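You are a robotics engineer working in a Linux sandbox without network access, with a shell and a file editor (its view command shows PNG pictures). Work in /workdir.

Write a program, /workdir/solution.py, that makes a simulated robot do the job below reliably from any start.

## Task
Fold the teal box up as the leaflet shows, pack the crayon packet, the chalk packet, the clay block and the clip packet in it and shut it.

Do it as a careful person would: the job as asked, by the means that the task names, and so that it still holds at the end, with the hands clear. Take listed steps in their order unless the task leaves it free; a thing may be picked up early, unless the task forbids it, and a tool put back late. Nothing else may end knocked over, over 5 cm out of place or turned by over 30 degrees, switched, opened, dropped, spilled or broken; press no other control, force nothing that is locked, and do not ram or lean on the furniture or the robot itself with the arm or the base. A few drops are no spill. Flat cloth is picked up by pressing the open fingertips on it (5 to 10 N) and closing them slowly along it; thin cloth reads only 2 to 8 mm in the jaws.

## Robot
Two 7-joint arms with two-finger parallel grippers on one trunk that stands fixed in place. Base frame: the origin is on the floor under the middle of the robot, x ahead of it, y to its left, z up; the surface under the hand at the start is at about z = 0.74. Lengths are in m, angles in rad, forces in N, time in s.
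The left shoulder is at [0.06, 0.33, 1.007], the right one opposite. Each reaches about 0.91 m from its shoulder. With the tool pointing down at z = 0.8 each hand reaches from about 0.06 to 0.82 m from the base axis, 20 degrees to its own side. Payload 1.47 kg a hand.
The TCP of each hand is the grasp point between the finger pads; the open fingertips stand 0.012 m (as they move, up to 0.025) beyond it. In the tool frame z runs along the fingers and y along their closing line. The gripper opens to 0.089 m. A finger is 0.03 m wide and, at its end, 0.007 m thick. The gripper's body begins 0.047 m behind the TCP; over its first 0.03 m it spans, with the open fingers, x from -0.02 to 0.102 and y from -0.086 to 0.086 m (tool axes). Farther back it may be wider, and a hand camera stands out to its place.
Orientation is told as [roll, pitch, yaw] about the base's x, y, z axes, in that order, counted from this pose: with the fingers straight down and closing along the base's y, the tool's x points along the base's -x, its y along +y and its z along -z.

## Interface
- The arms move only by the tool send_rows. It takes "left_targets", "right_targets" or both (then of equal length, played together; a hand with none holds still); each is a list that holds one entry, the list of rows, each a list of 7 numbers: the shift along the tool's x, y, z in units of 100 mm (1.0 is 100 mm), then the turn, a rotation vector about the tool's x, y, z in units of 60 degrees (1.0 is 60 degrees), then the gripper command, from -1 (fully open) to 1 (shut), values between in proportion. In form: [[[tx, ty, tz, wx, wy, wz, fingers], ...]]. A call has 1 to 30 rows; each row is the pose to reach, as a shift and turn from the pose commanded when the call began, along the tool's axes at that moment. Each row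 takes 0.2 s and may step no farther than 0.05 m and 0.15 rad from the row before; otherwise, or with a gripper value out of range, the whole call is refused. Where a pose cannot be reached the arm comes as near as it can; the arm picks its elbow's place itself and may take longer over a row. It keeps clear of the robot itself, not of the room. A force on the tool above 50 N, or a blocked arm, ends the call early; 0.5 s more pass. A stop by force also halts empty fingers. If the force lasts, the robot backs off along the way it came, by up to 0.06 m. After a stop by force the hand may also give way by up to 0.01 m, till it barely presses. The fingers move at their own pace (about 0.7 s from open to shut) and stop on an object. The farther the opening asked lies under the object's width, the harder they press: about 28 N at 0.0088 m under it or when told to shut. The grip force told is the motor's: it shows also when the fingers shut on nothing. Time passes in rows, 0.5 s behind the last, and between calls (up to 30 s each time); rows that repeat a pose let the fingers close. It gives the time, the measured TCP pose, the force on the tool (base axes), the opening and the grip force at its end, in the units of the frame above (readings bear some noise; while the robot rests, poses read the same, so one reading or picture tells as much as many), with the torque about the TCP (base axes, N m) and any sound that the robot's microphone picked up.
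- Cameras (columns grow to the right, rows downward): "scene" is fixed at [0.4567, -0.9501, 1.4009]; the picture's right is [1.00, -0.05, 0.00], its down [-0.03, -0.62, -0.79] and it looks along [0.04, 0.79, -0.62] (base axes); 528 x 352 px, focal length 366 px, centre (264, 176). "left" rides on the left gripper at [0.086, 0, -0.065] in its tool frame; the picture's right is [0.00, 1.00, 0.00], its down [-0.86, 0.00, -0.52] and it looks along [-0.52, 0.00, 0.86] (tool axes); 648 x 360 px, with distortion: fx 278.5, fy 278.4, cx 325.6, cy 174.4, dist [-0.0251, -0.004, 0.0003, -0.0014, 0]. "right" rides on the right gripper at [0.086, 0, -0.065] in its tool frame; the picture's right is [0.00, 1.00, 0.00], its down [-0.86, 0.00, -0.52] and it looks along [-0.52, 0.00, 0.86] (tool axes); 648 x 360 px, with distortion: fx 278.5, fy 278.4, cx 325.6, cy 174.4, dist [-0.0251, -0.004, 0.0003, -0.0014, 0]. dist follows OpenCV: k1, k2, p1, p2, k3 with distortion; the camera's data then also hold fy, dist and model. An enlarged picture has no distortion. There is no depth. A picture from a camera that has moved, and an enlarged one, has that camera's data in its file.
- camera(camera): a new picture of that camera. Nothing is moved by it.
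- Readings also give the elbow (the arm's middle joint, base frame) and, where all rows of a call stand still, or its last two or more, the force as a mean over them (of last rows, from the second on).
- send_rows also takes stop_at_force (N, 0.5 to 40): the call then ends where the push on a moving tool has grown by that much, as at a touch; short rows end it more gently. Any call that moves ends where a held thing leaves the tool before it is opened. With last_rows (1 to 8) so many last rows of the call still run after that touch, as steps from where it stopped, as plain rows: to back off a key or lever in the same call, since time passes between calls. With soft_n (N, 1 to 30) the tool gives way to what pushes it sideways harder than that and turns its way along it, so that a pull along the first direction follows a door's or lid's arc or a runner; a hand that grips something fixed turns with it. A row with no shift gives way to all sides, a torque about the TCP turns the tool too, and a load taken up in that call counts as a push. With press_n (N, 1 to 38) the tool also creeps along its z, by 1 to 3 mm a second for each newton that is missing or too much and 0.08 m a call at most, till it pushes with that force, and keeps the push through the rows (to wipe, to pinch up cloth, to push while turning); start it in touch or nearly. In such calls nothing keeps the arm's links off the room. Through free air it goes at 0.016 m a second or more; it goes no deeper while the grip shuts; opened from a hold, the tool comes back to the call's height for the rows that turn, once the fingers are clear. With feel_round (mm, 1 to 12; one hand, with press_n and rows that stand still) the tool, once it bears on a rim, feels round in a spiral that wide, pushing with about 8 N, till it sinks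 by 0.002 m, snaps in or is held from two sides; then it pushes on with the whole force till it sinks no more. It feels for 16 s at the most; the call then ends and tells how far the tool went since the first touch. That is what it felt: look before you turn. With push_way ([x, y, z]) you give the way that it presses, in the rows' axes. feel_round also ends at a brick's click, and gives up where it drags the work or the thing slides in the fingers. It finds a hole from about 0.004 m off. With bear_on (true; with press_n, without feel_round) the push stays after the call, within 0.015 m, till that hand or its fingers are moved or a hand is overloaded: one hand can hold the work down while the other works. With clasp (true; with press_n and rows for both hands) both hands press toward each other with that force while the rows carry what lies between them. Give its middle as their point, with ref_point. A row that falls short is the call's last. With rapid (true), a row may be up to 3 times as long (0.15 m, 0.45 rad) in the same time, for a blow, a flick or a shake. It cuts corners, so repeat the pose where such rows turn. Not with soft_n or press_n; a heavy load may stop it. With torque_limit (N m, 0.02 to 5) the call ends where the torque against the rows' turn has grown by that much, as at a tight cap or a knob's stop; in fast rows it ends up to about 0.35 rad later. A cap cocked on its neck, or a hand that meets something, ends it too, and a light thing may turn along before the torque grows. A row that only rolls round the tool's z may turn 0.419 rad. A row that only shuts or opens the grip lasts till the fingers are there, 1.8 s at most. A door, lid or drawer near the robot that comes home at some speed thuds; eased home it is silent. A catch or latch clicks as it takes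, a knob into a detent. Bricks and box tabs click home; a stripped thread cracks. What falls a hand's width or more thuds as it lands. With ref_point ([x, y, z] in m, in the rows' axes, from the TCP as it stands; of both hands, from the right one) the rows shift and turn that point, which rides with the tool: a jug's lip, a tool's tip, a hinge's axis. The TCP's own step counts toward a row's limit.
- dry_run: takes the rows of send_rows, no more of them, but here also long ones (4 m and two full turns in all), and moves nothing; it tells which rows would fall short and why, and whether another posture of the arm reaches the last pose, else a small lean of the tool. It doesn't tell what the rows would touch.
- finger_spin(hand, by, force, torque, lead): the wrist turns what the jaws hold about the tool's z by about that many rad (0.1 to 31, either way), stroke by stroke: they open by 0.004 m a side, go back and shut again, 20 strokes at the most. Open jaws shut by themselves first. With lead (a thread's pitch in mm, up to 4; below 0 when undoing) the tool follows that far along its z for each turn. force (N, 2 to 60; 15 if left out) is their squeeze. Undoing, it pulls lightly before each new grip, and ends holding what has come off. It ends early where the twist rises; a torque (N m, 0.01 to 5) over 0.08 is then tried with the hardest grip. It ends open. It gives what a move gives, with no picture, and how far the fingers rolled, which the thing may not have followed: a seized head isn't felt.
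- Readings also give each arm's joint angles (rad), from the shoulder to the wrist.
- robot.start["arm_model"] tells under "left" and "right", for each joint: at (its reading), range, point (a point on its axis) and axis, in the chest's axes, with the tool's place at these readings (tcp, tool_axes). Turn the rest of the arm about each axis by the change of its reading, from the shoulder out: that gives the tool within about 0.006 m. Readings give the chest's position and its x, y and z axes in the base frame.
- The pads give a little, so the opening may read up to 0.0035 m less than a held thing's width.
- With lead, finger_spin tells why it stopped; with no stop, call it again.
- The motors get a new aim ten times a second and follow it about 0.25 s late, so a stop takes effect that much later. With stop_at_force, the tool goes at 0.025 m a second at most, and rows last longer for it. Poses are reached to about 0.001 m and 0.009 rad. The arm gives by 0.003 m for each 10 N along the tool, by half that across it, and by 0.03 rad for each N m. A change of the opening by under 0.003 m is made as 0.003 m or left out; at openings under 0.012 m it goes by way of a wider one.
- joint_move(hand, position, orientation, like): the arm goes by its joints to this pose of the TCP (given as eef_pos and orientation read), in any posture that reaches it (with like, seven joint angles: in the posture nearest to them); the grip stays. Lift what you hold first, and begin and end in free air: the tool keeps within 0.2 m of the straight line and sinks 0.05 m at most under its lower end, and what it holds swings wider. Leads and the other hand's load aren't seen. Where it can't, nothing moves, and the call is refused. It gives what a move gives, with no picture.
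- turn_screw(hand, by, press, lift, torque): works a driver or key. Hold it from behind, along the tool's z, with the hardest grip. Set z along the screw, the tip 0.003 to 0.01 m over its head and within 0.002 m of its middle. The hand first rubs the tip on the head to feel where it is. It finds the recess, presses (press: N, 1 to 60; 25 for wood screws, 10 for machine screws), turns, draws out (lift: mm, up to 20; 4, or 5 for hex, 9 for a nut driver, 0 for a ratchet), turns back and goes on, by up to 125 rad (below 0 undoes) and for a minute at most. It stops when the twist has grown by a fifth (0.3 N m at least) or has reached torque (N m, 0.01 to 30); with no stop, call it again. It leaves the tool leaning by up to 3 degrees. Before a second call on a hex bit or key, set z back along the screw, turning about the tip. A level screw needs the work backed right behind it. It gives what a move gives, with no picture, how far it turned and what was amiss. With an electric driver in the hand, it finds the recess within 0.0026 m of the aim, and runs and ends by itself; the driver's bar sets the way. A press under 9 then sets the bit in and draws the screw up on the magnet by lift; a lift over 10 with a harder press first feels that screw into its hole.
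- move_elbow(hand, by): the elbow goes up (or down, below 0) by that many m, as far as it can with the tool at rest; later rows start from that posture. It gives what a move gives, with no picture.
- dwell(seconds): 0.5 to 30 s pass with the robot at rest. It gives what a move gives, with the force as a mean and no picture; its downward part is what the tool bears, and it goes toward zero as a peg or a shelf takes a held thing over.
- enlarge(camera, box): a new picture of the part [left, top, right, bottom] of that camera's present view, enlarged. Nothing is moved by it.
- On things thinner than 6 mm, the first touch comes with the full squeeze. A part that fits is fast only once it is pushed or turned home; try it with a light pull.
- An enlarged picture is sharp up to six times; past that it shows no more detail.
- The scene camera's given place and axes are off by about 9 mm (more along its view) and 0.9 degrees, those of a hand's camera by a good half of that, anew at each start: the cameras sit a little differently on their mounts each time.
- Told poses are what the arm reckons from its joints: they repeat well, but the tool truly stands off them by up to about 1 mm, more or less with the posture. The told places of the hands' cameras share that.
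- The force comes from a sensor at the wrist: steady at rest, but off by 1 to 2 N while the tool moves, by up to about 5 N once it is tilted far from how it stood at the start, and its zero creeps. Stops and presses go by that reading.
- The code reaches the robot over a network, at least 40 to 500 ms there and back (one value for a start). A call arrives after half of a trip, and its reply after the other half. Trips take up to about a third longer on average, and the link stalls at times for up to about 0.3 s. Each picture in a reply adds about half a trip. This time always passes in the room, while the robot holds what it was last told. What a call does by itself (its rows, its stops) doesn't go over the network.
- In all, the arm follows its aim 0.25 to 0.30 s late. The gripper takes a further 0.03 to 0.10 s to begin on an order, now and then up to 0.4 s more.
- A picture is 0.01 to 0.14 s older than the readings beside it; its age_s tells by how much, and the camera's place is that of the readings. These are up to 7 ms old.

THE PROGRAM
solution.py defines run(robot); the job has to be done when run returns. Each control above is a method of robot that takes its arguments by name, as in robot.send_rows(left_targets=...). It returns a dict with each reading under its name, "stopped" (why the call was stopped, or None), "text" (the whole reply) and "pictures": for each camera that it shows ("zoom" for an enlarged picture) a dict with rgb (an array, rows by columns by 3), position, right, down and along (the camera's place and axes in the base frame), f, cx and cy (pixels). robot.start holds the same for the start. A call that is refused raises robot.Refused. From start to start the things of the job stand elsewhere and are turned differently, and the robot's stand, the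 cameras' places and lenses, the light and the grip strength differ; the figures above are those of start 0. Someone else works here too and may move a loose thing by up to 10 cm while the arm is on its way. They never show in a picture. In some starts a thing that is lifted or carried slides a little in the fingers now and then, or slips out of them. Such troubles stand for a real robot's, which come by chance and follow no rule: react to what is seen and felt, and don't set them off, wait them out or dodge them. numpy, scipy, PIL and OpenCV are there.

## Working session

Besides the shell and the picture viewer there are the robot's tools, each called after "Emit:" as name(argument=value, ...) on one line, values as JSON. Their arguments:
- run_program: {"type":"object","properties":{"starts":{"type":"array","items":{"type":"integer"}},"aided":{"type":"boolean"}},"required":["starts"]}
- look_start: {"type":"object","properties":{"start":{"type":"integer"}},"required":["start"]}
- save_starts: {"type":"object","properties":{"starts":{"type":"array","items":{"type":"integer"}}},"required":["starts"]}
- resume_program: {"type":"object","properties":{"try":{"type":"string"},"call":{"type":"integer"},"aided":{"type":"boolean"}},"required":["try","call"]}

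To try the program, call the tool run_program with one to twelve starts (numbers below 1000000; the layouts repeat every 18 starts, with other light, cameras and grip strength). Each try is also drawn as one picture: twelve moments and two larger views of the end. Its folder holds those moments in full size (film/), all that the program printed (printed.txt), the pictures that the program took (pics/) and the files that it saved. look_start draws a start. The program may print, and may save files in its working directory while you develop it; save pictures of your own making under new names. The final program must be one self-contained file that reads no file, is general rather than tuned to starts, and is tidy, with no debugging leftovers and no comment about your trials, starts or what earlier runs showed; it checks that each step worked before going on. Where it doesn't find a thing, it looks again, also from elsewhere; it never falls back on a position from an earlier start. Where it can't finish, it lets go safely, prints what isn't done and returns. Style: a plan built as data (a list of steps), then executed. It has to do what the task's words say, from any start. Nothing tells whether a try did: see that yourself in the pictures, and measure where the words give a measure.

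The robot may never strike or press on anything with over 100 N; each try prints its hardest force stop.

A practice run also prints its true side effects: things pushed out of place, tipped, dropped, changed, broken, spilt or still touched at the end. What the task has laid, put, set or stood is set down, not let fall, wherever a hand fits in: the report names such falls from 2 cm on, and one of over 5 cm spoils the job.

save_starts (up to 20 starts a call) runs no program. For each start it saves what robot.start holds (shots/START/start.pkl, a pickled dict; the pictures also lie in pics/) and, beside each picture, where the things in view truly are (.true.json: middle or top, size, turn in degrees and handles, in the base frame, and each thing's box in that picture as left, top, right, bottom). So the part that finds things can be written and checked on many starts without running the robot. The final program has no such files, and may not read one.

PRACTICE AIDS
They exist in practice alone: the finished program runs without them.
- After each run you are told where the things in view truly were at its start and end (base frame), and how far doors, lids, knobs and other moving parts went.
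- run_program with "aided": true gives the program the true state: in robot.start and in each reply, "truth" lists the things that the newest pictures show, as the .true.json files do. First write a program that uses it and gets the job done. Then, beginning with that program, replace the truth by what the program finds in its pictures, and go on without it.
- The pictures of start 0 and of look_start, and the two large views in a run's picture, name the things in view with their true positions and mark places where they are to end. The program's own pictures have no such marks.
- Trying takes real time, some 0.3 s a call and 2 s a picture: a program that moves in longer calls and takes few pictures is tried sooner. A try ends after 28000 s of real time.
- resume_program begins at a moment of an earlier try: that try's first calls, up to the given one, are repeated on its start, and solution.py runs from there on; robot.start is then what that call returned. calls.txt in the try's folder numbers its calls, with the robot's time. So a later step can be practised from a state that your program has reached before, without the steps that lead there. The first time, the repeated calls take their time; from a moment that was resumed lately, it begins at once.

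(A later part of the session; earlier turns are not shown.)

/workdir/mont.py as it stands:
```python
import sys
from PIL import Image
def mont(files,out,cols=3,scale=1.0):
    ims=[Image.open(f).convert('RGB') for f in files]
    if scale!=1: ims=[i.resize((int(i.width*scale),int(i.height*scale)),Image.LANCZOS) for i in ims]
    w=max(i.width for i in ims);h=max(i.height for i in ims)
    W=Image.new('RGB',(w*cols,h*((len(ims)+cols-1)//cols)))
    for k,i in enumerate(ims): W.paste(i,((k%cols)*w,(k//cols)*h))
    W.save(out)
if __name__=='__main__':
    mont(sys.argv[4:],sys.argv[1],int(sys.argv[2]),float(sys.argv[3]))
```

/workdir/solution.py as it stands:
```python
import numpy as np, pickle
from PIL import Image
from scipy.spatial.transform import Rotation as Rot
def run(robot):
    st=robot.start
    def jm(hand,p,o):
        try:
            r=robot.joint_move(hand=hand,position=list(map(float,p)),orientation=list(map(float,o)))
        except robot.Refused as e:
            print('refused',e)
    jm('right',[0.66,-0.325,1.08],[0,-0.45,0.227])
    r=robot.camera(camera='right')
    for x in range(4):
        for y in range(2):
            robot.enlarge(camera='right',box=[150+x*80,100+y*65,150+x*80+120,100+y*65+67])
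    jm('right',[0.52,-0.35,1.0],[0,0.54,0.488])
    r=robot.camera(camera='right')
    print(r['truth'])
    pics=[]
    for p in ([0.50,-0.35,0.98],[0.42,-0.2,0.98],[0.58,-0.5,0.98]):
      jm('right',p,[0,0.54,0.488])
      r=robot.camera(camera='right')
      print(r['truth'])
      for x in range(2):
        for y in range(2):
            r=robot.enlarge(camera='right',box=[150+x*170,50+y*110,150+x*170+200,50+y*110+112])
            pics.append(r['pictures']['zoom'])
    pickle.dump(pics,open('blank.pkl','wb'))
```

View /workdir/v/ortho0.png

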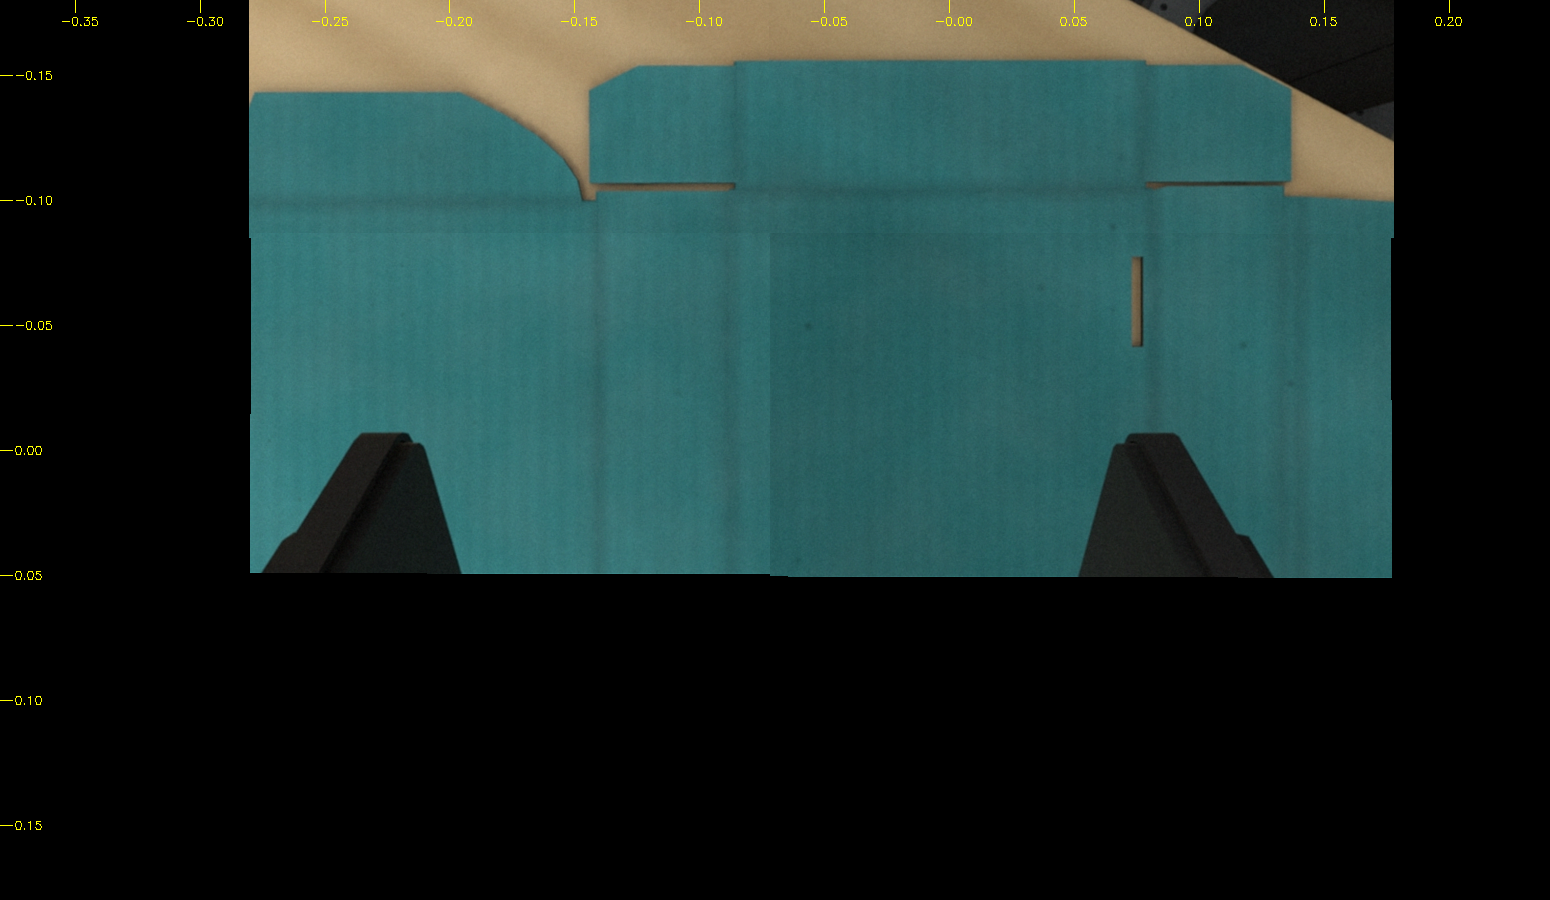

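View /workdir/v/ortho1.png

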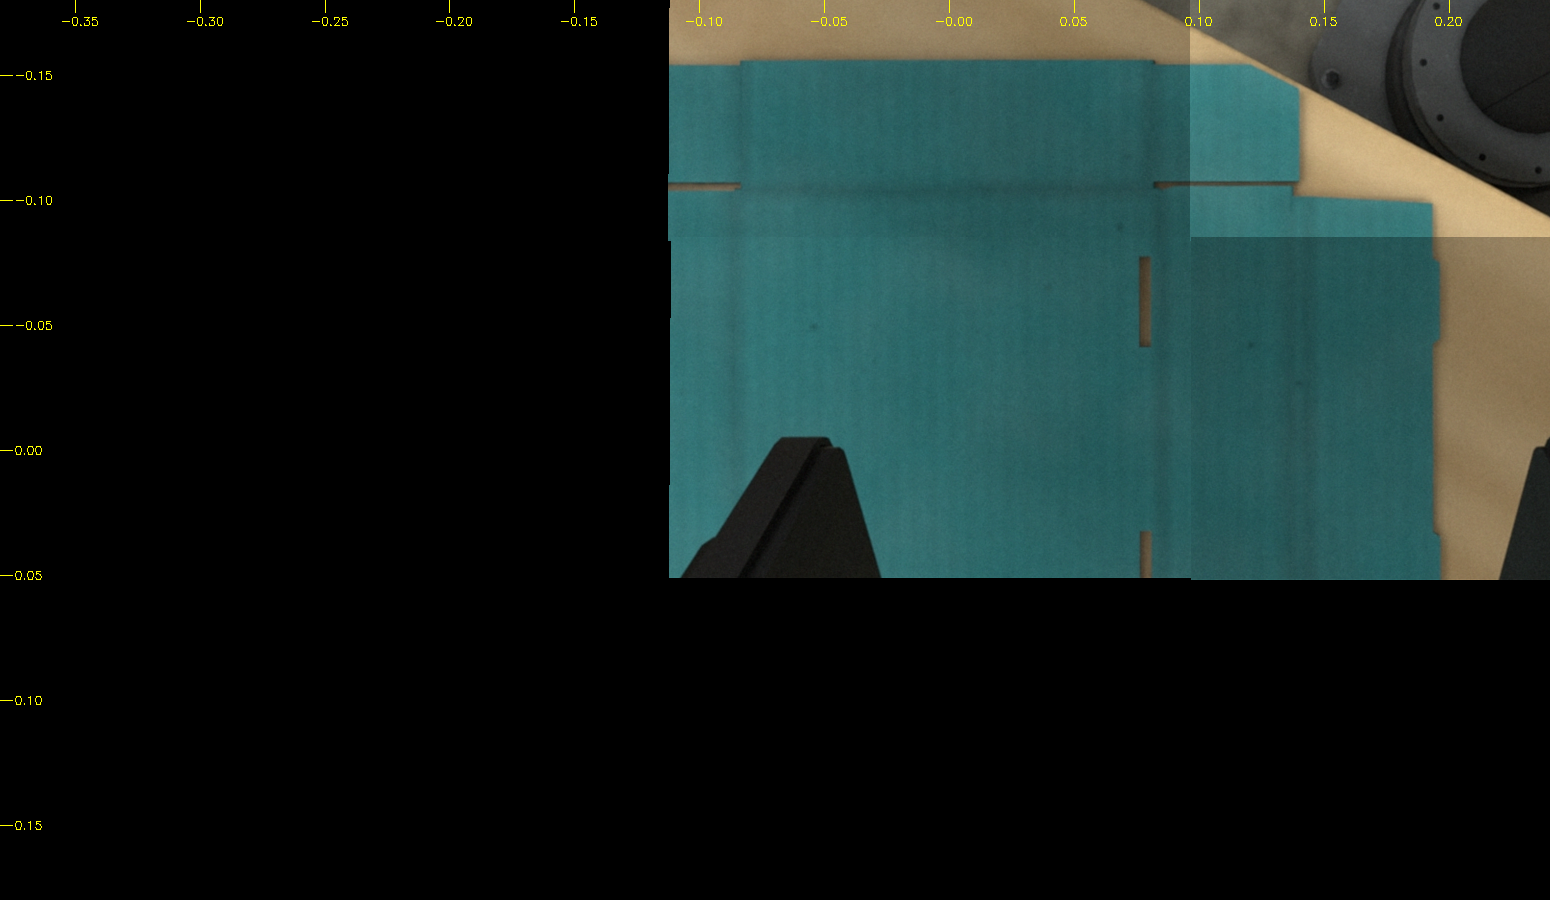

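View /workdir/v/ortho2.png

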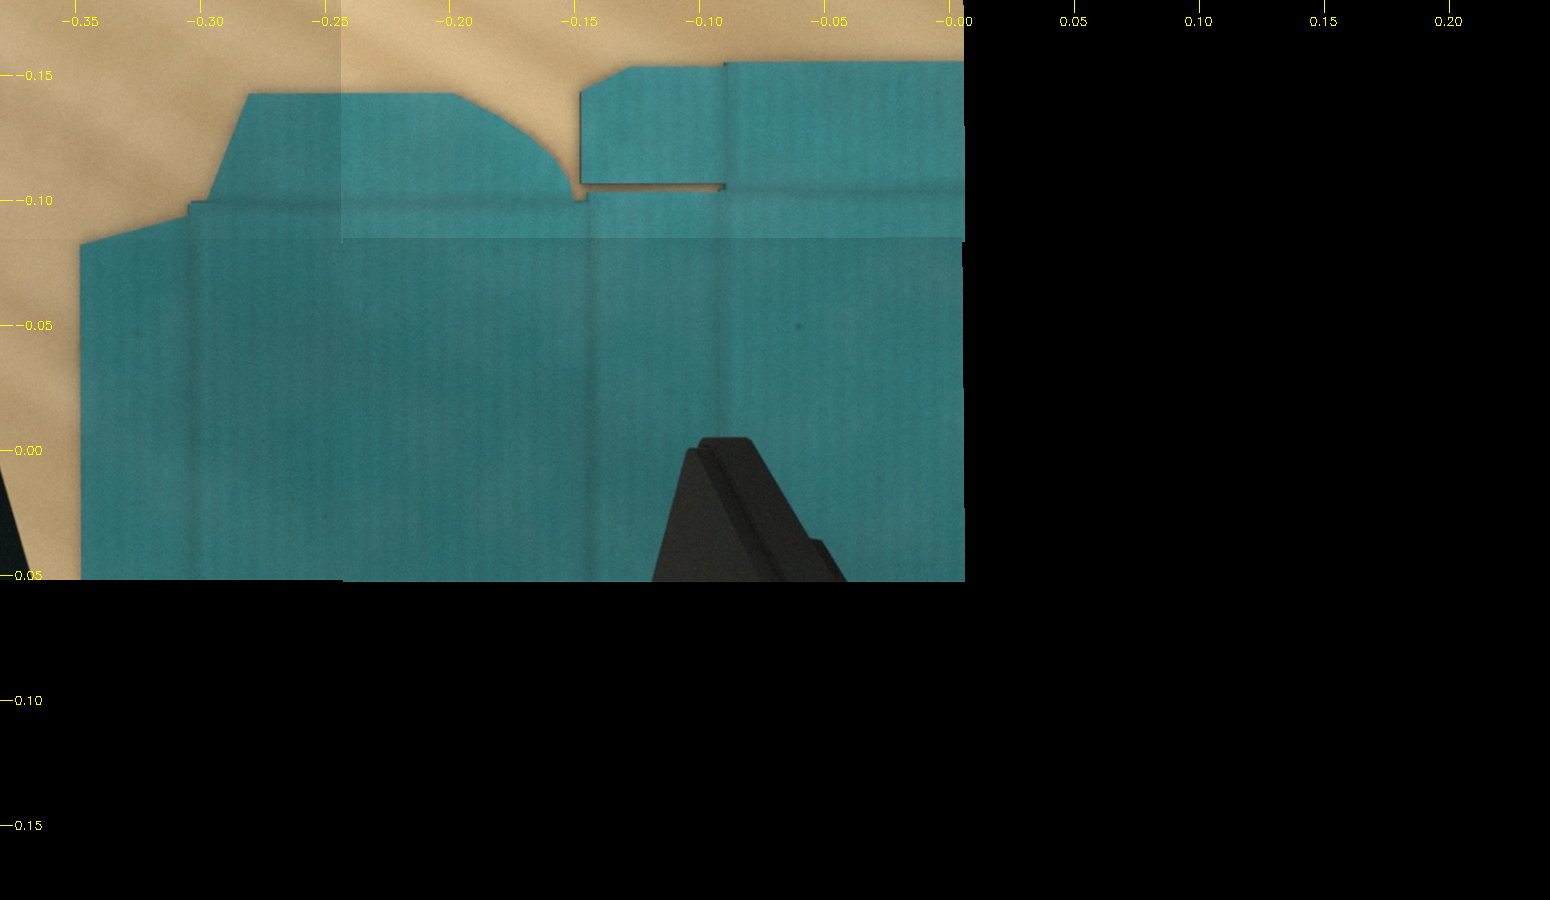

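```bash
cd /workdir; python3 - <<'E'
import json,numpy as np,collections,re
D=collections.defaultdict(lambda:collections.defaultdict(list))
def add(T):
    b=T['teal box'];c=np.array(b['centre'][:2]);th=np.radians(b['yaw']+180)
    # refine the turn from the sides
    R=np.array([[np.cos(th),np.sin(th)],[-np.sin(th),np.cos(th)]])
    for n,t in T.items():
        if n.startswith('teal box '):
            for k in('centre','pivot','top'):
                if k in t: D[n][k].append(R@(np.array(t[k][:2])-c))
            if 'handles' in t: D[n]['h'].append(R@(np.array(t['handles'][0][:2])-c))
for s in range(18):
    T={}
    for c in ['scene','left','right']:
        for t in json.load(open(f'shots/{s}/pics/000_{c}.true.json'))['things']: T[t['name']]=t
    add(T)
for l in open('runs/004_start1/printed.txt'):
    if l.startswith('[{'):
        T={t['name']:t for t in eval(l)}
        if 'teal box' in T: add(T)
for n,d in D.items():
    print(n,{k:(np.round(np.mean(v,0)*1000,1).tolist(),len(v)) for k,v in d.items()})
E
```

```text
teal box inside {'top': ([-0.1, -1.5], 22)}
teal box front wall {'centre': ([-0.0, 113.4], 21), 'pivot': ([-0.1, 86.7], 21)}
teal box wall top {'centre': ([-0.1, 143.3], 18), 'pivot': ([0.0, 139.7], 18)}
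teal box inner wall {'centre': ([-0.1, 172.8], 14), 'pivot': ([-0.1, 146.6], 14), 'h': ([-0.0, 190.9], 14)}
teal box right side {'centre': ([-128.1, 0.1], 22), 'pivot': ([-101.6, 0.3], 22)}
teal box right front ear {'centre': ([-127.9, 112.7], 18), 'pivot': ([-128.7, 83.5], 18), 'h': ([-123.7, 135.4], 18)}
teal box left side {'centre': ([128.3, 0.3], 20), 'pivot': ([101.3, 0.1], 20)}
teal box left front ear {'centre': ([127.9, 112.8], 13), 'pivot': ([128.7, 83.5], 13), 'h': ([117.4, 135.4], 13)}
teal box back wall {'centre': ([-0.0, -113.0], 22), 'pivot': ([-0.1, -86.5], 22)}
teal box right back ear {'centre': ([-128.1, -112.3], 18), 'pivot': ([-128.9, -83.1], 18), 'h': ([-123.9, -134.9], 18)}
teal box left back ear {'centre': ([128.2, -112.2], 15), 'pivot': ([128.6, -82.8], 15), 'h': ([117.6, -134.8], 15)}
teal box right lid wing {'centre': ([-117.3, -224.4], 8), 'pivot': ([-96.6, -221.2], 8), 'h': ([-134.0, -236.9], 8)}
teal box lid {'centre': ([-0.2, -221.1], 8), 'pivot': ([-0.2, -139.4], 8)}
teal box left lid wing {'centre': ([117.9, -224.0], 3), 'pivot': ([97.4, -220.9], 3), 'h': ([134.5, -236.4], 3)}
teal box lid flap {'centre': ([0.8, -324.4], 1), 'pivot': ([0.5, -301.5], 1), 'h': ([0.9, -339.1], 1)}
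```

```bash
cd /workdir; cat > lib0.py <<'E'
import numpy as np, pickle
from scipy.spatial.transform import Rotation as Rot
np.set_printoptions(precision=4,suppress=True,linewidth=200)
R0=np.diag([-1.,1,-1])
def ori2R(o): return Rot.from_euler('xyz',o).as_matrix()@R0
def R2ori(R): return Rot.from_matrix(R@R0.T).as_euler('xyz')
def rot(axis,deg):
    a=np.array(axis,float); return Rot.from_rotvec(a/np.linalg.norm(a)*np.radians(deg)).as_matrix()
def T(R,p):
    M=np.eye(4);M[:3,:3]=R;M[:3,3]=p;return M
def frame(z,y):
    z=np.array(z,float);z/=np.linalg.norm(z);y=np.array(y,float);y-=z*(y@z);y/=np.linalg.norm(y)
    return np.column_stack([np.cross(y,z),y,z])
E
cat > body.py <<'E'
def run(robot):
    def jm(hand,p,R):
        try:
            r=robot.joint_move(hand=hand,position=list(map(float,p)),orientation=list(map(float,R2ori(R))))
        except robot.Refused as e:
            print('refused',e)
    pics=[]
    P=np.array([0.45,-0.12,0.95])
    jm('right',P,R0)
    a=np.radians(31.13)
    R=frame([0,-np.cos(a),-np.sin(a)],[1,0,0])
    if R[2,0]>0: R=frame([0,-np.cos(a),-np.sin(a)],[-1,0,0])
    R=frame([0,-np.cos(a),np.sin(a)],[1,0,0])
    R=frame([0,-np.cos(a),-np.sin(a)],[-1,0,0])
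    along=R@np.array([-0.517,0,0.856]); print(R,along)
    if abs(along[2])>0.1: R=frame([0,-np.cos(a),-np.sin(a)],[1,0,0])
    cam=np.array([0.45,0.13,0.96])
    jm('left',cam-R@np.array([0.086,0,-0.065]),R)
    for yaw in (0,90):
        jm('right',P,rot([0,0,1],yaw)@R0)
        for g in (-1,1):
            r=robot.send_rows(right_targets=[[[0,0,0,0,0,0,g]]*6])
            c=robot.camera(camera='left')
            for box in ([274,150,382,210],[180,70,470,240]):
                z=robot.enlarge(camera='left',box=box)
                pics.append((z['pictures']['zoom'],r['right_eef_pos'],r['right_orientation']))
    pickle.dump(pics,open('grip.pkl','wb'))
E
cat lib0.py body.py > solution.py
```

```text
(no output)
```

Emit:
run_program(starts=[1])

```text
start 1: the program ran to its end; ended at 24 s after 20 calls; force stops 0; side effects: none; picture: runs/005_start1/film.png
truly, at the start (base frame, m): teal box middle [0.495, -0.277, 0.741], turned -152.0 degrees; crayon packet middle [0.661, 0.21, 0.757], turned -175.0 degrees; teal box inside top [0.495, -0.278, 0.743], turned -152.0 degrees; chalk packet middle [0.572, 0.202, 0.759], turned -175.0 degrees; clay block middle [0.674, 0.081, 0.758], turned -175.0 degrees; clip packet middle [0.584, 0.072, 0.758], turned -175.0 degrees; teal box left side middle [0.608, -0.216, 0.741], turned to 0.0 degrees (shut 90.0, open 0.0); teal box left front ear middle [0.554, -0.117, 0.741], turned to -0.0 degrees (shut 90.0, open 0.0); teal box front wall middle [0.441, -0.177, 0.741], turned to -0.0 degrees (shut 90.0, open 0.0); teal box left back ear middle [0.661, -0.315, 0.741], turned to 0.0 degrees (shut 90.0, open 0.0); teal box wall top middle [0.427, -0.15, 0.741], turned to -0.0 degrees (shut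 90.0, open 0.0); teal box inner wall middle [0.413, -0.124, 0.741], turned to -0.0 degrees (shut 90.0, open 0.0); teal box back wall middle [0.548, -0.376, 0.741], turned to -0.0 degrees (shut 90.0, open 0.0); box leaflet middle [0.832, -0.285, 0.873], turned -77.0 degrees; order board middle [0.623, 0.141, 0.744], turned -175.0 degrees; teal box right side middle [0.382, -0.337, 0.741], turned to 0.0 degrees (shut 90.0, open 0.0)
truly, at the end (base frame, m): teal box middle [0.495, -0.277, 0.741], turned -152.0 degrees; crayon packet middle [0.661, 0.21, 0.757], turned -175.0 degrees; teal box inside top [0.495, -0.278, 0.743], turned -152.0 degrees; chalk packet middle [0.572, 0.202, 0.759], turned -175.0 degrees; clay block middle [0.674, 0.081, 0.758], turned -175.0 degrees; clip packet middle [0.584, 0.072, 0.758], turned -175.0 degrees; teal box inner wall middle [0.413, -0.124, 0.741], turned to -0.0 degrees (shut 90.0, open 0.0); teal box wall top middle [0.427, -0.15, 0.741], turned to -0.0 degrees (shut 90.0, open 0.0); teal box front wall middle [0.441, -0.177, 0.741], turned to -0.0 degrees (shut 90.0, open 0.0); teal box left front ear middle [0.554, -0.117, 0.741], turned to -0.0 degrees (shut 90.0, open 0.0); teal box right front ear middle [0.329, -0.238, 0.741], turned to -0.0 degrees (shut 90.0, open 0.0); teal box left side middle [0.608, -0.216, 0.741], turned to 0.0 degrees (shut 90.0, open 0.0); teal box right side middle [0.382, -0.337, 0.741], turned to 0.0 degrees (shut 90.0, open 0.0); order board middle [0.623, 0.141, 0.744], turned -175.0 degrees; teal box back wall middle [0.548, -0.376, 0.741], turned to -0.0 degrees (shut 90.0, open 0.0); teal box left back ear middle [0.661, -0.315, 0.741], turned to 0.0 degrees (shut 90.0, open 0.0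)
truly, parts that move: teal box left side turns from 90 (shut) to 0 (open) degrees: 0 at the start, 0 to 0 on the way, 0 at the end; teal box left front ear turns from 90 (shut) to 0 (open) degrees: -0 at the start, -0 to -0 on the way, -0 at the end; teal box front wall turns from 90 (shut) to 0 (open) degrees: -0 at the start, -0 to -0 on the way, -0 at the end; teal box left back ear turns from 90 (shut) to 0 (open) degrees: 0 at the start, 0 to 0 on the way, 0 at the end; teal box wall top turns from 90 (shut) to 0 (open) degrees: -0 at the start, -0 to -0 on the way, -0 at the end; teal box inner wall turns from 90 (shut) to 0 (open) degrees: -0 at the start, -0 to -0 on the way, -0 at the end; teal box back wall turns from 90 (shut) to 0 (open) degrees: -0 at the start, -0 to -0 on the way, -0 at the end; teal box right side turns from 90 (shut) to 0 (open) degrees: 0 at the start, 0 to 0 on the way, 0 at the end
[[ 0.    -1.     0.   ]
 [-0.517  0.    -0.856]
 [ 0.856  0.    -0.517]] [ 0.     -0.4655 -0.8851]
```

```bash
cd /workdir; d=$(ls -d runs/*/ | tail -1); python3 mont.py v/a.png 3 1 $(ls $d/pics/*.png | grep -v 000_)
```

```text
(no output)
```

View /workdir/v/a.png

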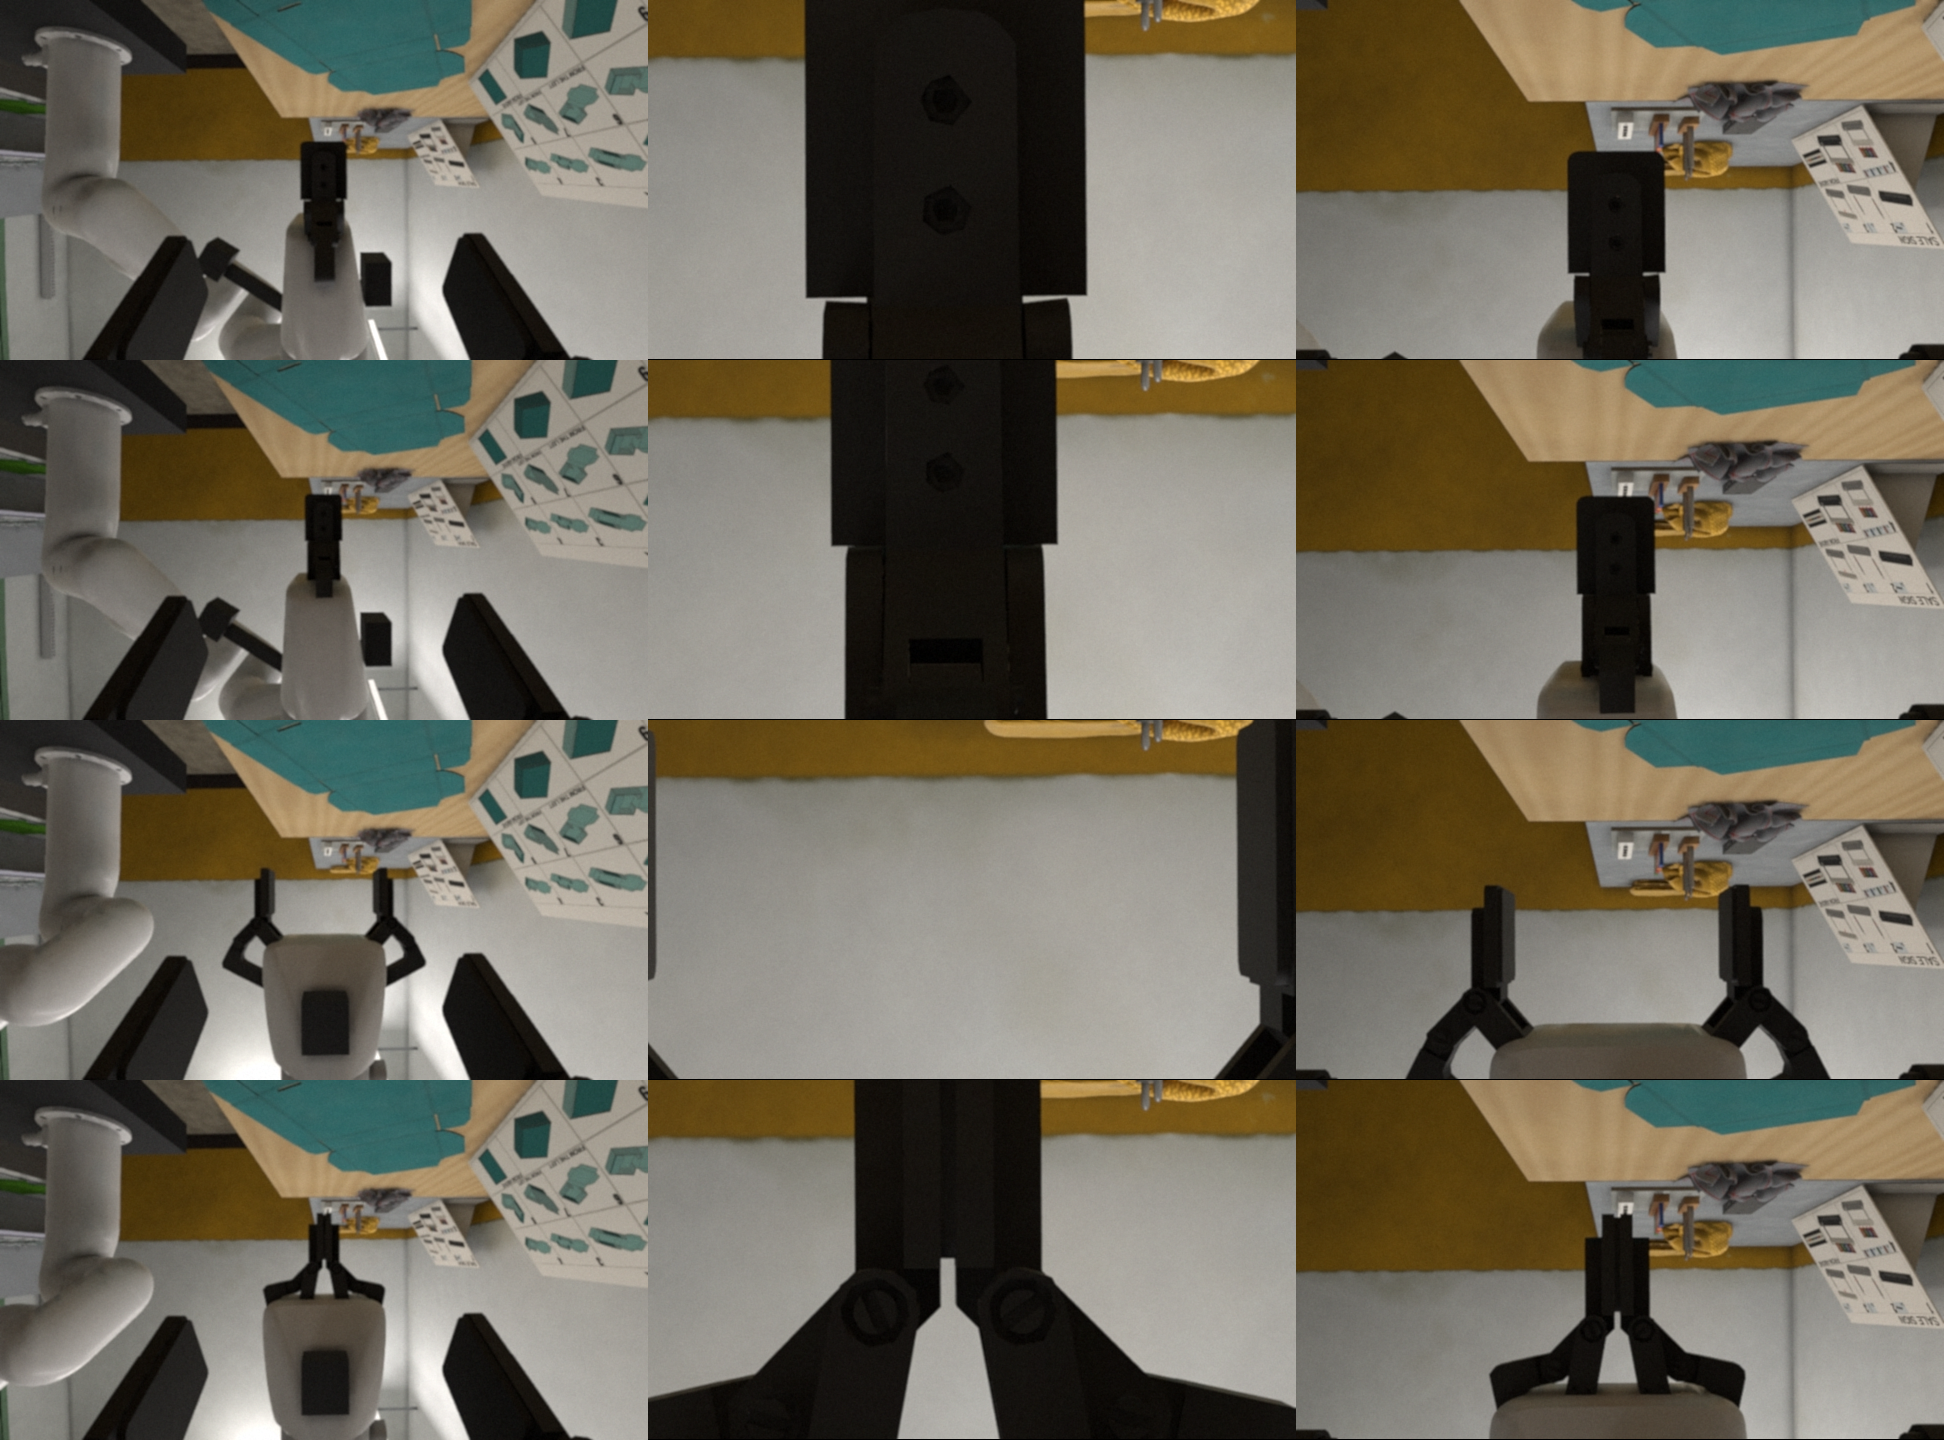

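```bash
cd /workdir; cat > rect.py <<'E'
from lib0 import *
import cv2
from PIL import Image
import json
P=pickle.load(open('runs/005_start1/grip.pkl','rb'))
outs=[]
for k,full in ((3,'2'),(5,'4'),(7,'6')):
    p,pos,o=P[k]; R=ori2R(o)
    s=0.0003
    A,Z=np.meshgrid(np.arange(-0.095,0.095,s),np.arange(-0.09,0.04,s))
    L=np.stack([A,0*A,Z],-1) if k==3 else np.stack([0*A,A,Z],-1)
    X=L@R.T+pos
    d=X-p['position']; z=d@p['along']
    x=(d@p['right'])/z*p['f']+p['cx']; y=(d@p['down'])/z*p['f']+p['cy']
    im=cv2.remap(p['rgb'],x.astype('f4'),y.astype('f4'),cv2.INTER_CUBIC)
    im=(255*(im/255.)**0.5).astype('u1')
    for a in range(-90,91,10):
        px=int((a/1000+0.095)/s); cv2.line(im,(px,0),(px,500),(0,255,0) if a==0 else (255,255,0),1); cv2.putText(im,f'{a}',(px-10,12),0,0.35,(255,0,0))
    for a in range(-80,41,10):
        px=int((a/1000+0.09)/s); cv2.line(im,(0,px),(700,px),(0,255,0) if a==0 else (255,255,0),1); cv2.putText(im,f'{a}',(0,px),0,0.35,(255,0,0))
    outs.append(im)
Image.fromarray(np.hstack(outs)).save('v/a.png')
E
python3 rect.py
```

```text
(no output)
```

View /workdir/v/a.png

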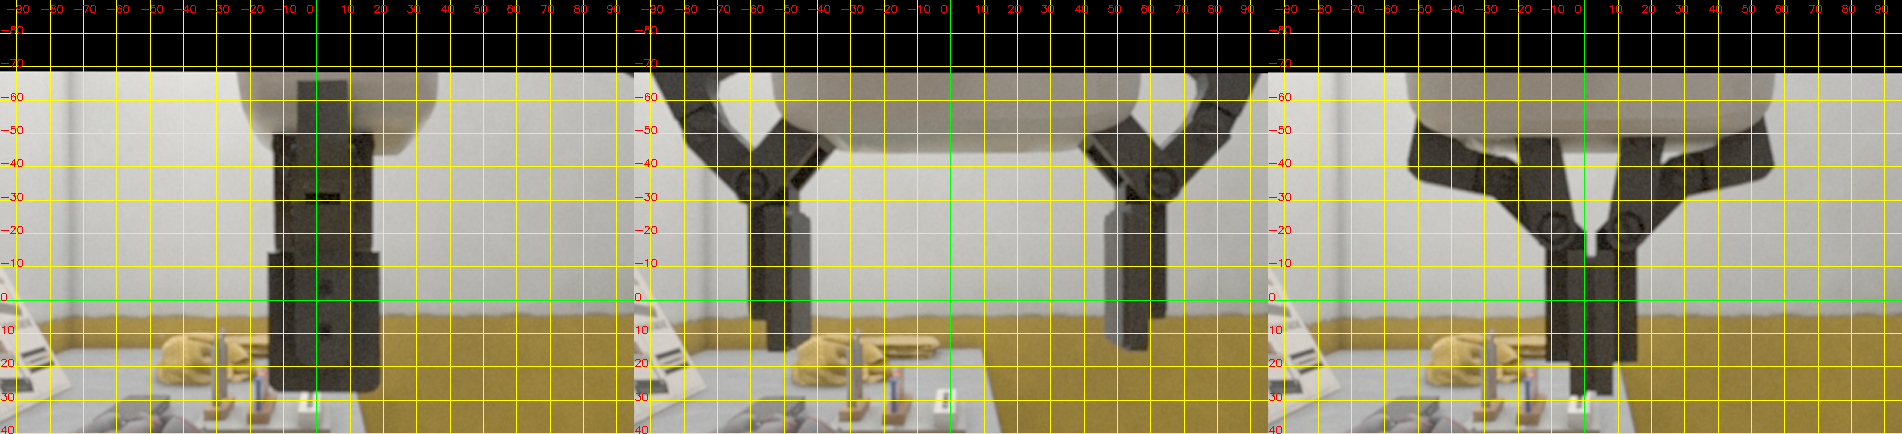

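```bash
cd /workdir; cat >> lib0.py <<'E'
TABLE=0.740
def tipz(w): return 0.012+np.sqrt(0.055**2-(w/2-0.009)**2)-0.04201
class Rig:
    def __init__(s,robot):
        s.robot=robot; s.r=robot.start; s.cmd={}; s.w={}
        for h in('left','right'):
            s.cmd[h]=s.pose(h); s.w[h]=0.089 if s.r[h+'_gripper_width']>0.088 else (0 if s.r[h+'_gripper_width']<0.006 else s.r[h+'_gripper_width'])
    def pose(s,h): return T(ori2R(s.r[h+'_orientation']),s.r[h+'_eef_pos'])
    def force(s,h): return np.array(s.r.get(h+'_mean force',s.r[h+'_contact_force']))
    def go(s,left=None,right=None,v=0.2,wv=0.6,hold=0,**kw):
        """each: list of (pose, width)"""
        paths={h:p for h,p in(('left',left),('right',right)) if p is not None}
        n=max(len(p) for p in paths.values())
        rows={h:[] for h in paths}
        prev={h:(s.cmd[h],s.w[h]) for h in paths}
        for i in range(n):
            nxt={h:p[min(i,len(p)-1)] for h,p in paths.items()}
            nxt={h:(prev[h][0] if a is None else a,prev[h][1] if b is None else b) for h,(a,b) in nxt.items()}
            k=1
            for h in paths:
                d=np.linalg.norm(nxt[h][0][:3,3]-prev[h][0][:3,3]); a=Rot.from_matrix(prev[h][0][:3,:3].T@nxt[h][0][:3,:3]).magnitude()
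                k=max(k,int(np.ceil(d/(v*0.2)-1e-6)),int(np.ceil(a/(wv*0.2)-1e-6)))
            for h in paths:
                A,B=prev[h][0],nxt[h][0]; rv=Rot.from_matrix(A[:3,:3].T@B[:3,:3]).as_rotvec()
                for j in range(1,k+1):
                    f=j/k
                    rows[h].append((T(A[:3,:3]@Rot.from_rotvec(rv*f).as_matrix(),A[:3,3]*(1-f)+B[:3,3]*f),prev[h][1]*(1-f)+nxt[h][1]*f))
            prev=nxt
        for h in paths: rows[h]+=[rows[h][-1]]*hold
        N=len(next(iter(rows.values())))
        i=0
        while i<N:
            m=min(30,N-i)
            while max(Rot.from_matrix(s.cmd[h][:3,:3].T@P[:3,:3]).magnitude() for h in paths for P,_ in rows[h][i:i+m])>2.9: m-=1
            args={}
            for h in paths:
                L=[]
                for P,w in rows[h][i:i+m]:
                    D=np.linalg.inv(s.cmd[h])@P
                    L.append([*(D[:3,3]*10),*(Rot.from_matrix(D[:3,:3]).as_rotvec()/(np.pi/3)),float(np.clip(1-2*w/0.089,-1,1))])
                args[h+'_targets']=[[[float(x) for x in l] for l in L]]
            s.r=s.robot.send_rows(**args,**kw)
            for h in paths: s.cmd[h],s.w[h]=rows[h][i+m-1]
            if s.r['stopped'] or 'press_n' in kw or 'soft_n' in kw:
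                for h in paths: s.cmd[h]=s.pose(h)
                if s.r['stopped']:
                    print('stopped:',s.r['stopped']); return s.r
            for h in paths:
                e=np.linalg.norm(s.pose(h)[:3,3]-s.cmd[h][:3,3])
                if e>0.004: print('OFF',h,e,[l for l in s.r['text'].split('\n') if ':' not in l or 'short' in l])
            if 'sound' in s.r['text'] or 'click' in s.r['text']: print([l for l in s.r['text'].split('\n') if 'sound' in l or 'click' in l])
            i+=m
        return s.r
    def truth(s,cam='scene'):
        r=s.robot.camera(camera=cam); s.tr={t['name']:t for t in r['truth']}
        b=s.tr.get('teal box')
        print('t=%.1f'%r['time_s'] if 'time_s' in r else '',b and (b['centre'],b['yaw'],b['tilt']),{n[9:]:t['now'] for n,t in s.tr.items() if 'now' in t and abs(t['now'])>0.5})
        return s.tr
def boxframe(tr):
    b=tr['teal box']; return T(rot([0,0,1],b['yaw']+180),[b['centre'][0],b['centre'][1],TABLE])
def tool(B,R,p,at):
    """tool pose whose point `at` (tool axes) is at p (box mm) with axes R (box frame)"""
    return B@T(R,np.array(p)/1000-R@np.array(at))
def down(yaw,lean=(0,0)):
    """fingers down; yaw deg; lean = degrees the hand body leans toward (+u,+v)"""
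    l=np.array(lean,float); a=np.linalg.norm(l)
    L=np.eye(3) if a==0 else rot([-l[1],l[0],0],a)
    return L@rot([0,0,1],yaw)@R0
E
cat > body.py <<'E'
def run(robot):
    g=Rig(robot); tr=g.truth(); B=boxframe(tr); Bi=np.linalg.inv(B)
    def rep(tag,h,at):
        P=Bi@g.pose(h); print(tag,h,(P[:3,3]+P[:3,:3]@at)*1000,'F',B[:3,:3].T@g.force(h))
    tip=np.array([0,0,tipz(0)])
    RL=down(90,(20,25))
    RR=down(-90,(-6,0))
    # right at yaw -90: tool y -> +u ; outer finger is at -y
    pad=np.array([0,-0.0445,tipz(0.089)])
    g.go(left=[(tool(B,RL,[60,50,120],tip),0)],right=[(tool(B,RR,[-162,0,120],pad),0.089)])
    g.go(left=[(tool(B,RL,[60,50,15],tip),0)],right=[(tool(B,RR,[-162,0,10],pad),0.089)],hold=2)
    rep('above','left',tip);rep('above','right',pad)
    g.go(left=[(tool(B,RL,[60,50,-5],tip),0)],stop_at_force=3,v=0.01); print(g.r['text'])
    rep('touch','left',tip)
    g.go(left=[(None,0)],hold=6,press_n=15,bear_on=True); print(g.r['text'])
    rep('press','left',tip)
    g.go(right=[(tool(B,RR,[-162,0,-5],pad),None)],stop_at_force=2,v=0.01)
    rep('touch','right',pad)
    P=Bi@g.pose('right'); z=(P[:3,3]+P[:3,:3]@pad)[2]*1000+0.8
    g.go(right=[(tool(B,RR,[-162,0,z],pad),None)],hold=2)
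    rep('lift','right',pad)
    g.go(right=[(tool(B,RR,[-145,0,z],pad),None)],stop_at_force=3,v=0.005)
    rep('edge','right',pad)
    P=Bi@g.pose('right'); u0=(P[:3,3]+P[:3,:3]@pad)[0]*1000
    g.truth()
    for a in (3,6,10,20,30,45,60,75,90):
        A=np.radians(a); r=-101.5-u0-0.5
        g.go(right=[(tool(B,RR,[-101.5-r*np.cos(A),0,z+r*np.sin(A)*(1 if a<35 else 0.8)],pad),None)],hold=2,v=0.03)
        rep(a,'right',pad); rep(a,'left',tip); g.truth()
    g.go(right=[(tool(B,RR,[-155,0,45],pad),None)],hold=2,v=0.03)
    g.truth(); robot.dwell(seconds=10); g.truth()
E
cat lib0.py body.py > solution.py
```

```text
(no output)
```

Emit:
run_program(starts=[7], aided=true)

```text
start 7: the program ran to its end; ended at 43 s after 31 calls; force stops 0; side effects: art box is still touched; picture: runs/006_start7/film.png
truly, at the start (base frame, m): teal box middle [0.507, -0.209, 0.741], turned -177.0 degrees; crayon packet middle [0.619, 0.173, 0.757], turned 141.0 degrees; teal box inside top [0.507, -0.211, 0.743], turned -177.0 degrees; chalk packet middle [0.549, 0.23, 0.759], turned 141.0 degrees; clay block middle [0.537, 0.072, 0.758], turned 141.0 degrees; clip packet middle [0.467, 0.129, 0.758], turned 141.0 degrees; order board middle [0.543, 0.151, 0.744], turned 141.0 degrees; teal box right side middle [0.379, -0.216, 0.741], turned to -0.0 degrees (shut 90.0, open 0.0); teal box right front ear middle [0.373, -0.103, 0.742], turned to -0.0 degrees (shut 90.0, open 0.0); teal box front wall middle [0.501, -0.096, 0.742], turned to -0.0 degrees (shut 90.0, open 0.0); teal box right back ear middle [0.385, -0.328, 0.741], turned to 0.0 degrees (shut 90.0, open 0.0); teal box wall top middle [0.5, -0.066, 0.741], turned to 0.0 degrees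 (shut 90.0, open 0.0); teal box back wall middle [0.512, -0.322, 0.742], turned to 0.0 degrees (shut 90.0, open 0.0); teal box inner wall middle [0.498, -0.037, 0.741], turned to 0.0 degrees (shut 90.0, open 0.0); teal box left side middle [0.635, -0.203, 0.741], turned to -0.0 degrees (shut 90.0, open 0.0); teal box left front ear middle [0.629, -0.09, 0.742], turned to -0.0 degrees (shut 90.0, open 0.0)
truly, at the end (base frame, m): teal box middle [0.507, -0.213, 0.741], turned -177.0 degrees; crayon packet middle [0.619, 0.173, 0.757], turned 141.0 degrees; teal box inside top [0.507, -0.214, 0.743], turned -177.0 degrees; chalk packet middle [0.549, 0.23, 0.759], turned 141.0 degrees; clay block middle [0.537, 0.072, 0.758], turned 141.0 degrees; clip packet middle [0.467, 0.129, 0.758], turned 141.0 degrees; teal box right side middle [0.379, -0.219, 0.742], turned to -0.0 degrees (shut 90.0, open 0.0); teal box left front ear middle [0.629, -0.094, 0.742], turned to 0.0 degrees (shut 90.0, open 0.0); teal box left side middle [0.635, -0.207, 0.741], turned to 0.0 degrees (shut 90.0, open 0.0); teal box front wall middle [0.501, -0.1, 0.741], turned to 0.0 degrees (shut 90.0, open 0.0); teal box wall top middle [0.5, -0.07, 0.742], turned to -0.0 degrees (shut 90.0, open 0.0); teal box right front ear middle [0.373, -0.107, 0.742], turned to 0.0 degrees (shut 90.0, open 0.0); teal box right back ear middle [0.384, -0.331, 0.742], turned to 0.0 degrees (shut 90.0, open 0.0); teal box inner wall middle [0.498, -0.04, 0.742], turned to -0.0 degrees (shut 90.0, open 0.0); teal box back wall middle [0.512, -0.326, 0.742], turned to 0.0 degrees (shut 90.0, open 0.0); teal box left back ear middle [0.64, -0.319, 0.742], turned to 0.0 degrees (shut 90.0, open 0.0)
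truly, parts that move: teal box right side turns from 90 (shut) to 0 (open) degrees: -0 at the start, -0 to -0 on the way, -0 at the end; teal box right front ear turns from 90 (shut) to 0 (open) degrees: -0 at the start, -0 to -0 on the way, 0 at the end; teal box front wall turns from 90 (shut) to 0 (open) degrees: -0 at the start, -0 to -0 on the way, 0 at the end; teal box right back ear turns from 90 (shut) to 0 (open) degrees: 0 at the start, 0 to 0 on the way, 0 at the end; teal box wall top turns from 90 (shut) to 0 (open) degrees: 0 at the start, 0 to 0 on the way, -0 at the end; teal box back wall turns from 90 (shut) to 0 (open) degrees: 0 at the start, 0 to 0 on the way, 0 at the end; teal box inner wall turns from 90 (shut) to 0 (open) degrees: 0 at the start, 0 to 0 on the way, -0 at the end; teal box left side turns from 90 (shut) to 0 (open) degrees: -0 at the start, -0 to -0 on the way, 0 at the end

right_elbow: [0.1111, -0.3091, 1.299]
left joints allow a turn about the tool's z of: [2.269, -4.363]
chest position: [-0.0005, 0.0004, 1.0069]
chest axes: [[1.0, 0.0, 0.0003], [0.0, 1.0, -0.0002], [-0.0003, 0.0002, 1.0]]
press left [60.2383 45.9478  7.8606] F [ 0.3485  4.3577 11.35  ]
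stopped: stopped in row 8 (right hand): the force on the tool changed by as much as was asked; the commanded pose now lies on the row's line, as far along as the tool got
touch right [-162.2405   -0.2921    0.6754] F [-0.2944  0.1156  0.5   ]
lift right [-162.6399   -0.2712    1.9754] F [-0.4552  0.104   0.25  ]
stopped: stopped in row 10 (right hand): the force on the tool changed by as much as was asked; the commanded pose now lies on the row's line, as far along as the tool got
edge right [-154.0046    0.1775    2.0754] F [ 0.3995 -0.0209  1.7   ]
 ([0.507, -0.212, 0.741], -177.0, 0) {}
3 right [-154.025    -0.5825    3.4744] F [-0.5708 -0.0001  0.33  ]
3 left [60.3137 45.4226  7.9701] F [ 0.7289  4.9286 14.88  ]
 ([0.507, -0.212, 0.741], -177.0, 0) {}
6 right [-154.2088   -0.3583    6.1744] F [-0.5971  0.2616  0.22  ]
6 left [60.3137 45.4226  7.9701] F [ 0.7621  4.7967 14.82  ]
 ([0.507, -0.212, 0.741], -177.0, 0) {}
10 right [-153.3103   -0.3195    9.3744] F [-0.6838  0.136   0.07  ]
10 left [60.3137 45.4226  7.9701] F [ 0.8467  4.6921 14.75  ]
 ([0.507, -0.212, 0.741], -177.0, 0) {}
20 right [-150.7295   -0.7552   18.6744] F [-0.4278  0.0525  0.21  ]
20 left [60.2138 45.4279  7.9701] F [ 0.8609  4.5812 14.74  ]
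 ([0.507, -0.212, 0.741], -177.0, 0) {}
30 right [-147.1345   -0.9436   26.2744] F [-0.4972  0.0661  0.36  ]
30 left [60.2086 45.328   7.9701] F [ 0.9067  4.4987 14.71  ]
 ([0.507, -0.212, 0.741], -177.0, 0) {}
45 right [-139.5924   -0.3375   29.8744] F [-0.5855  0.1008  0.17  ]
45 left [60.2066 45.187   7.989 ] F [ 0.9488  4.3463 14.64  ]
 ([0.507, -0.212, 0.741], -177.0, 0) {}
60 right [-128.287    -0.5294   36.5744] F [-0.5109  0.187   0.09  ]
60 left [60.2066 45.187   7.989 ] F [ 0.9714  4.2049 14.58  ]
 ([0.507, -0.212, 0.741], -177.0, 0) {}
75 right [-115.6624   -0.3899   41.3744] F [-0.389   0.2207  0.29  ]
75 left [60.2014 45.0872  7.989 ] F [ 0.9898  4.1739 14.57  ]
 ([0.507, -0.212, 0.741], -177.0, 0) {}
90 right [-102.5384   -0.2766   42.3744] F [-0.4909  0.1859  0.29  ]
90 left [60.2014 45.0872  7.989 ] F [ 1.0004  3.9931 14.52  ]
 ([0.507, -0.212, 0.741], -177.0, 0) {}
 ([0.507, -0.213, 0.741], -177.0, 0) {}
 ([0.507, -0.213, 0.741], -177.0, 0) {}
```

```bash
cd /workdir; d=$(ls -d runs/*/ | tail -1); grep -v -E '^(left|right|chest|time)_?' $d/printed.txt | head -30
```

```text
 ([0.507, -0.209, 0.741], -177.0, 0) {}
above left [59.9162 49.4747 15.4316] F [ 0.3891 -0.6012 -0.29  ]
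above right [-162.4611   -0.6811   10.7754] F [-0.1782  0.2296  0.1   ]
stopped: stopped in row 6 (left hand): the force on the tool changed by as much as was asked; the commanded pose now lies on the row's line, as far along as the tool got
stopped in row 6 (left hand): the force on the tool changed by as much as was asked; the commanded pose now lies on the row's line, as far along as the tool got
touch left [59.8006 49.1803  9.2316] F [ 0.1631 -0.7095  1.4   ]
press left [60.2383 45.9478  7.8606] F [ 0.3485  4.3577 11.35  ]
stopped: stopped in row 8 (right hand): the force on the tool changed by as much as was asked; the commanded pose now lies on the row's line, as far along as the tool got
touch right [-162.2405   -0.2921    0.6754] F [-0.2944  0.1156  0.5   ]
lift right [-162.6399   -0.2712    1.9754] F [-0.4552  0.104   0.25  ]
stopped: stopped in row 10 (right hand): the force on the tool changed by as much as was asked; the commanded pose now lies on the row's line, as far along as the tool got
edge right [-154.0046    0.1775    2.0754] F [ 0.3995 -0.0209  1.7   ]
 ([0.507, -0.212, 0.741], -177.0, 0) {}
3 right [-154.025    -0.5825    3.4744] F [-0.5708 -0.0001  0.33  ]
3 left [60.3137 45.4226  7.9701] F [ 0.7289  4.9286 14.88  ]
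 ([0.507, -0.212, 0.741], -177.0, 0) {}
6 right [-154.2088   -0.3583    6.1744] F [-0.5971  0.2616  0.22  ]
6 left [60.3137 45.4226  7.9701] F [ 0.7621  4.7967 14.82  ]
 ([0.507, -0.212, 0.741], -177.0, 0) {}
10 right [-153.3103   -0.3195    9.3744] F [-0.6838  0.136   0.07  ]
10 left [60.3137 45.4226  7.9701] F [ 0.8467  4.6921 14.75  ]
 ([0.507, -0.212, 0.741], -177.0, 0) {}
20 right [-150.7295   -0.7552   18.6744] F [-0.4278  0.0525  0.21  ]
20 left [60.2138 45.4279  7.9701] F [ 0.8609  4.5812 14.74  ]
 ([0.507, -0.212, 0.741], -177.0, 0) {}
30 right [-147.1345   -0.9436   26.2744] F [-0.4972  0.0661  0.36  ]
30 left [60.2086 45.328   7.9701] F [ 0.9067  4.4987 14.71  ]
 ([0.507, -0.212, 0.741], -177.0, 0) {}
45 right [-139.5924   -0.3375   29.8744] F [-0.5855  0.1008  0.17  ]
45 left [60.2066 45.187   7.989 ] F [ 0.9488  4.3463 14.64  ]
```

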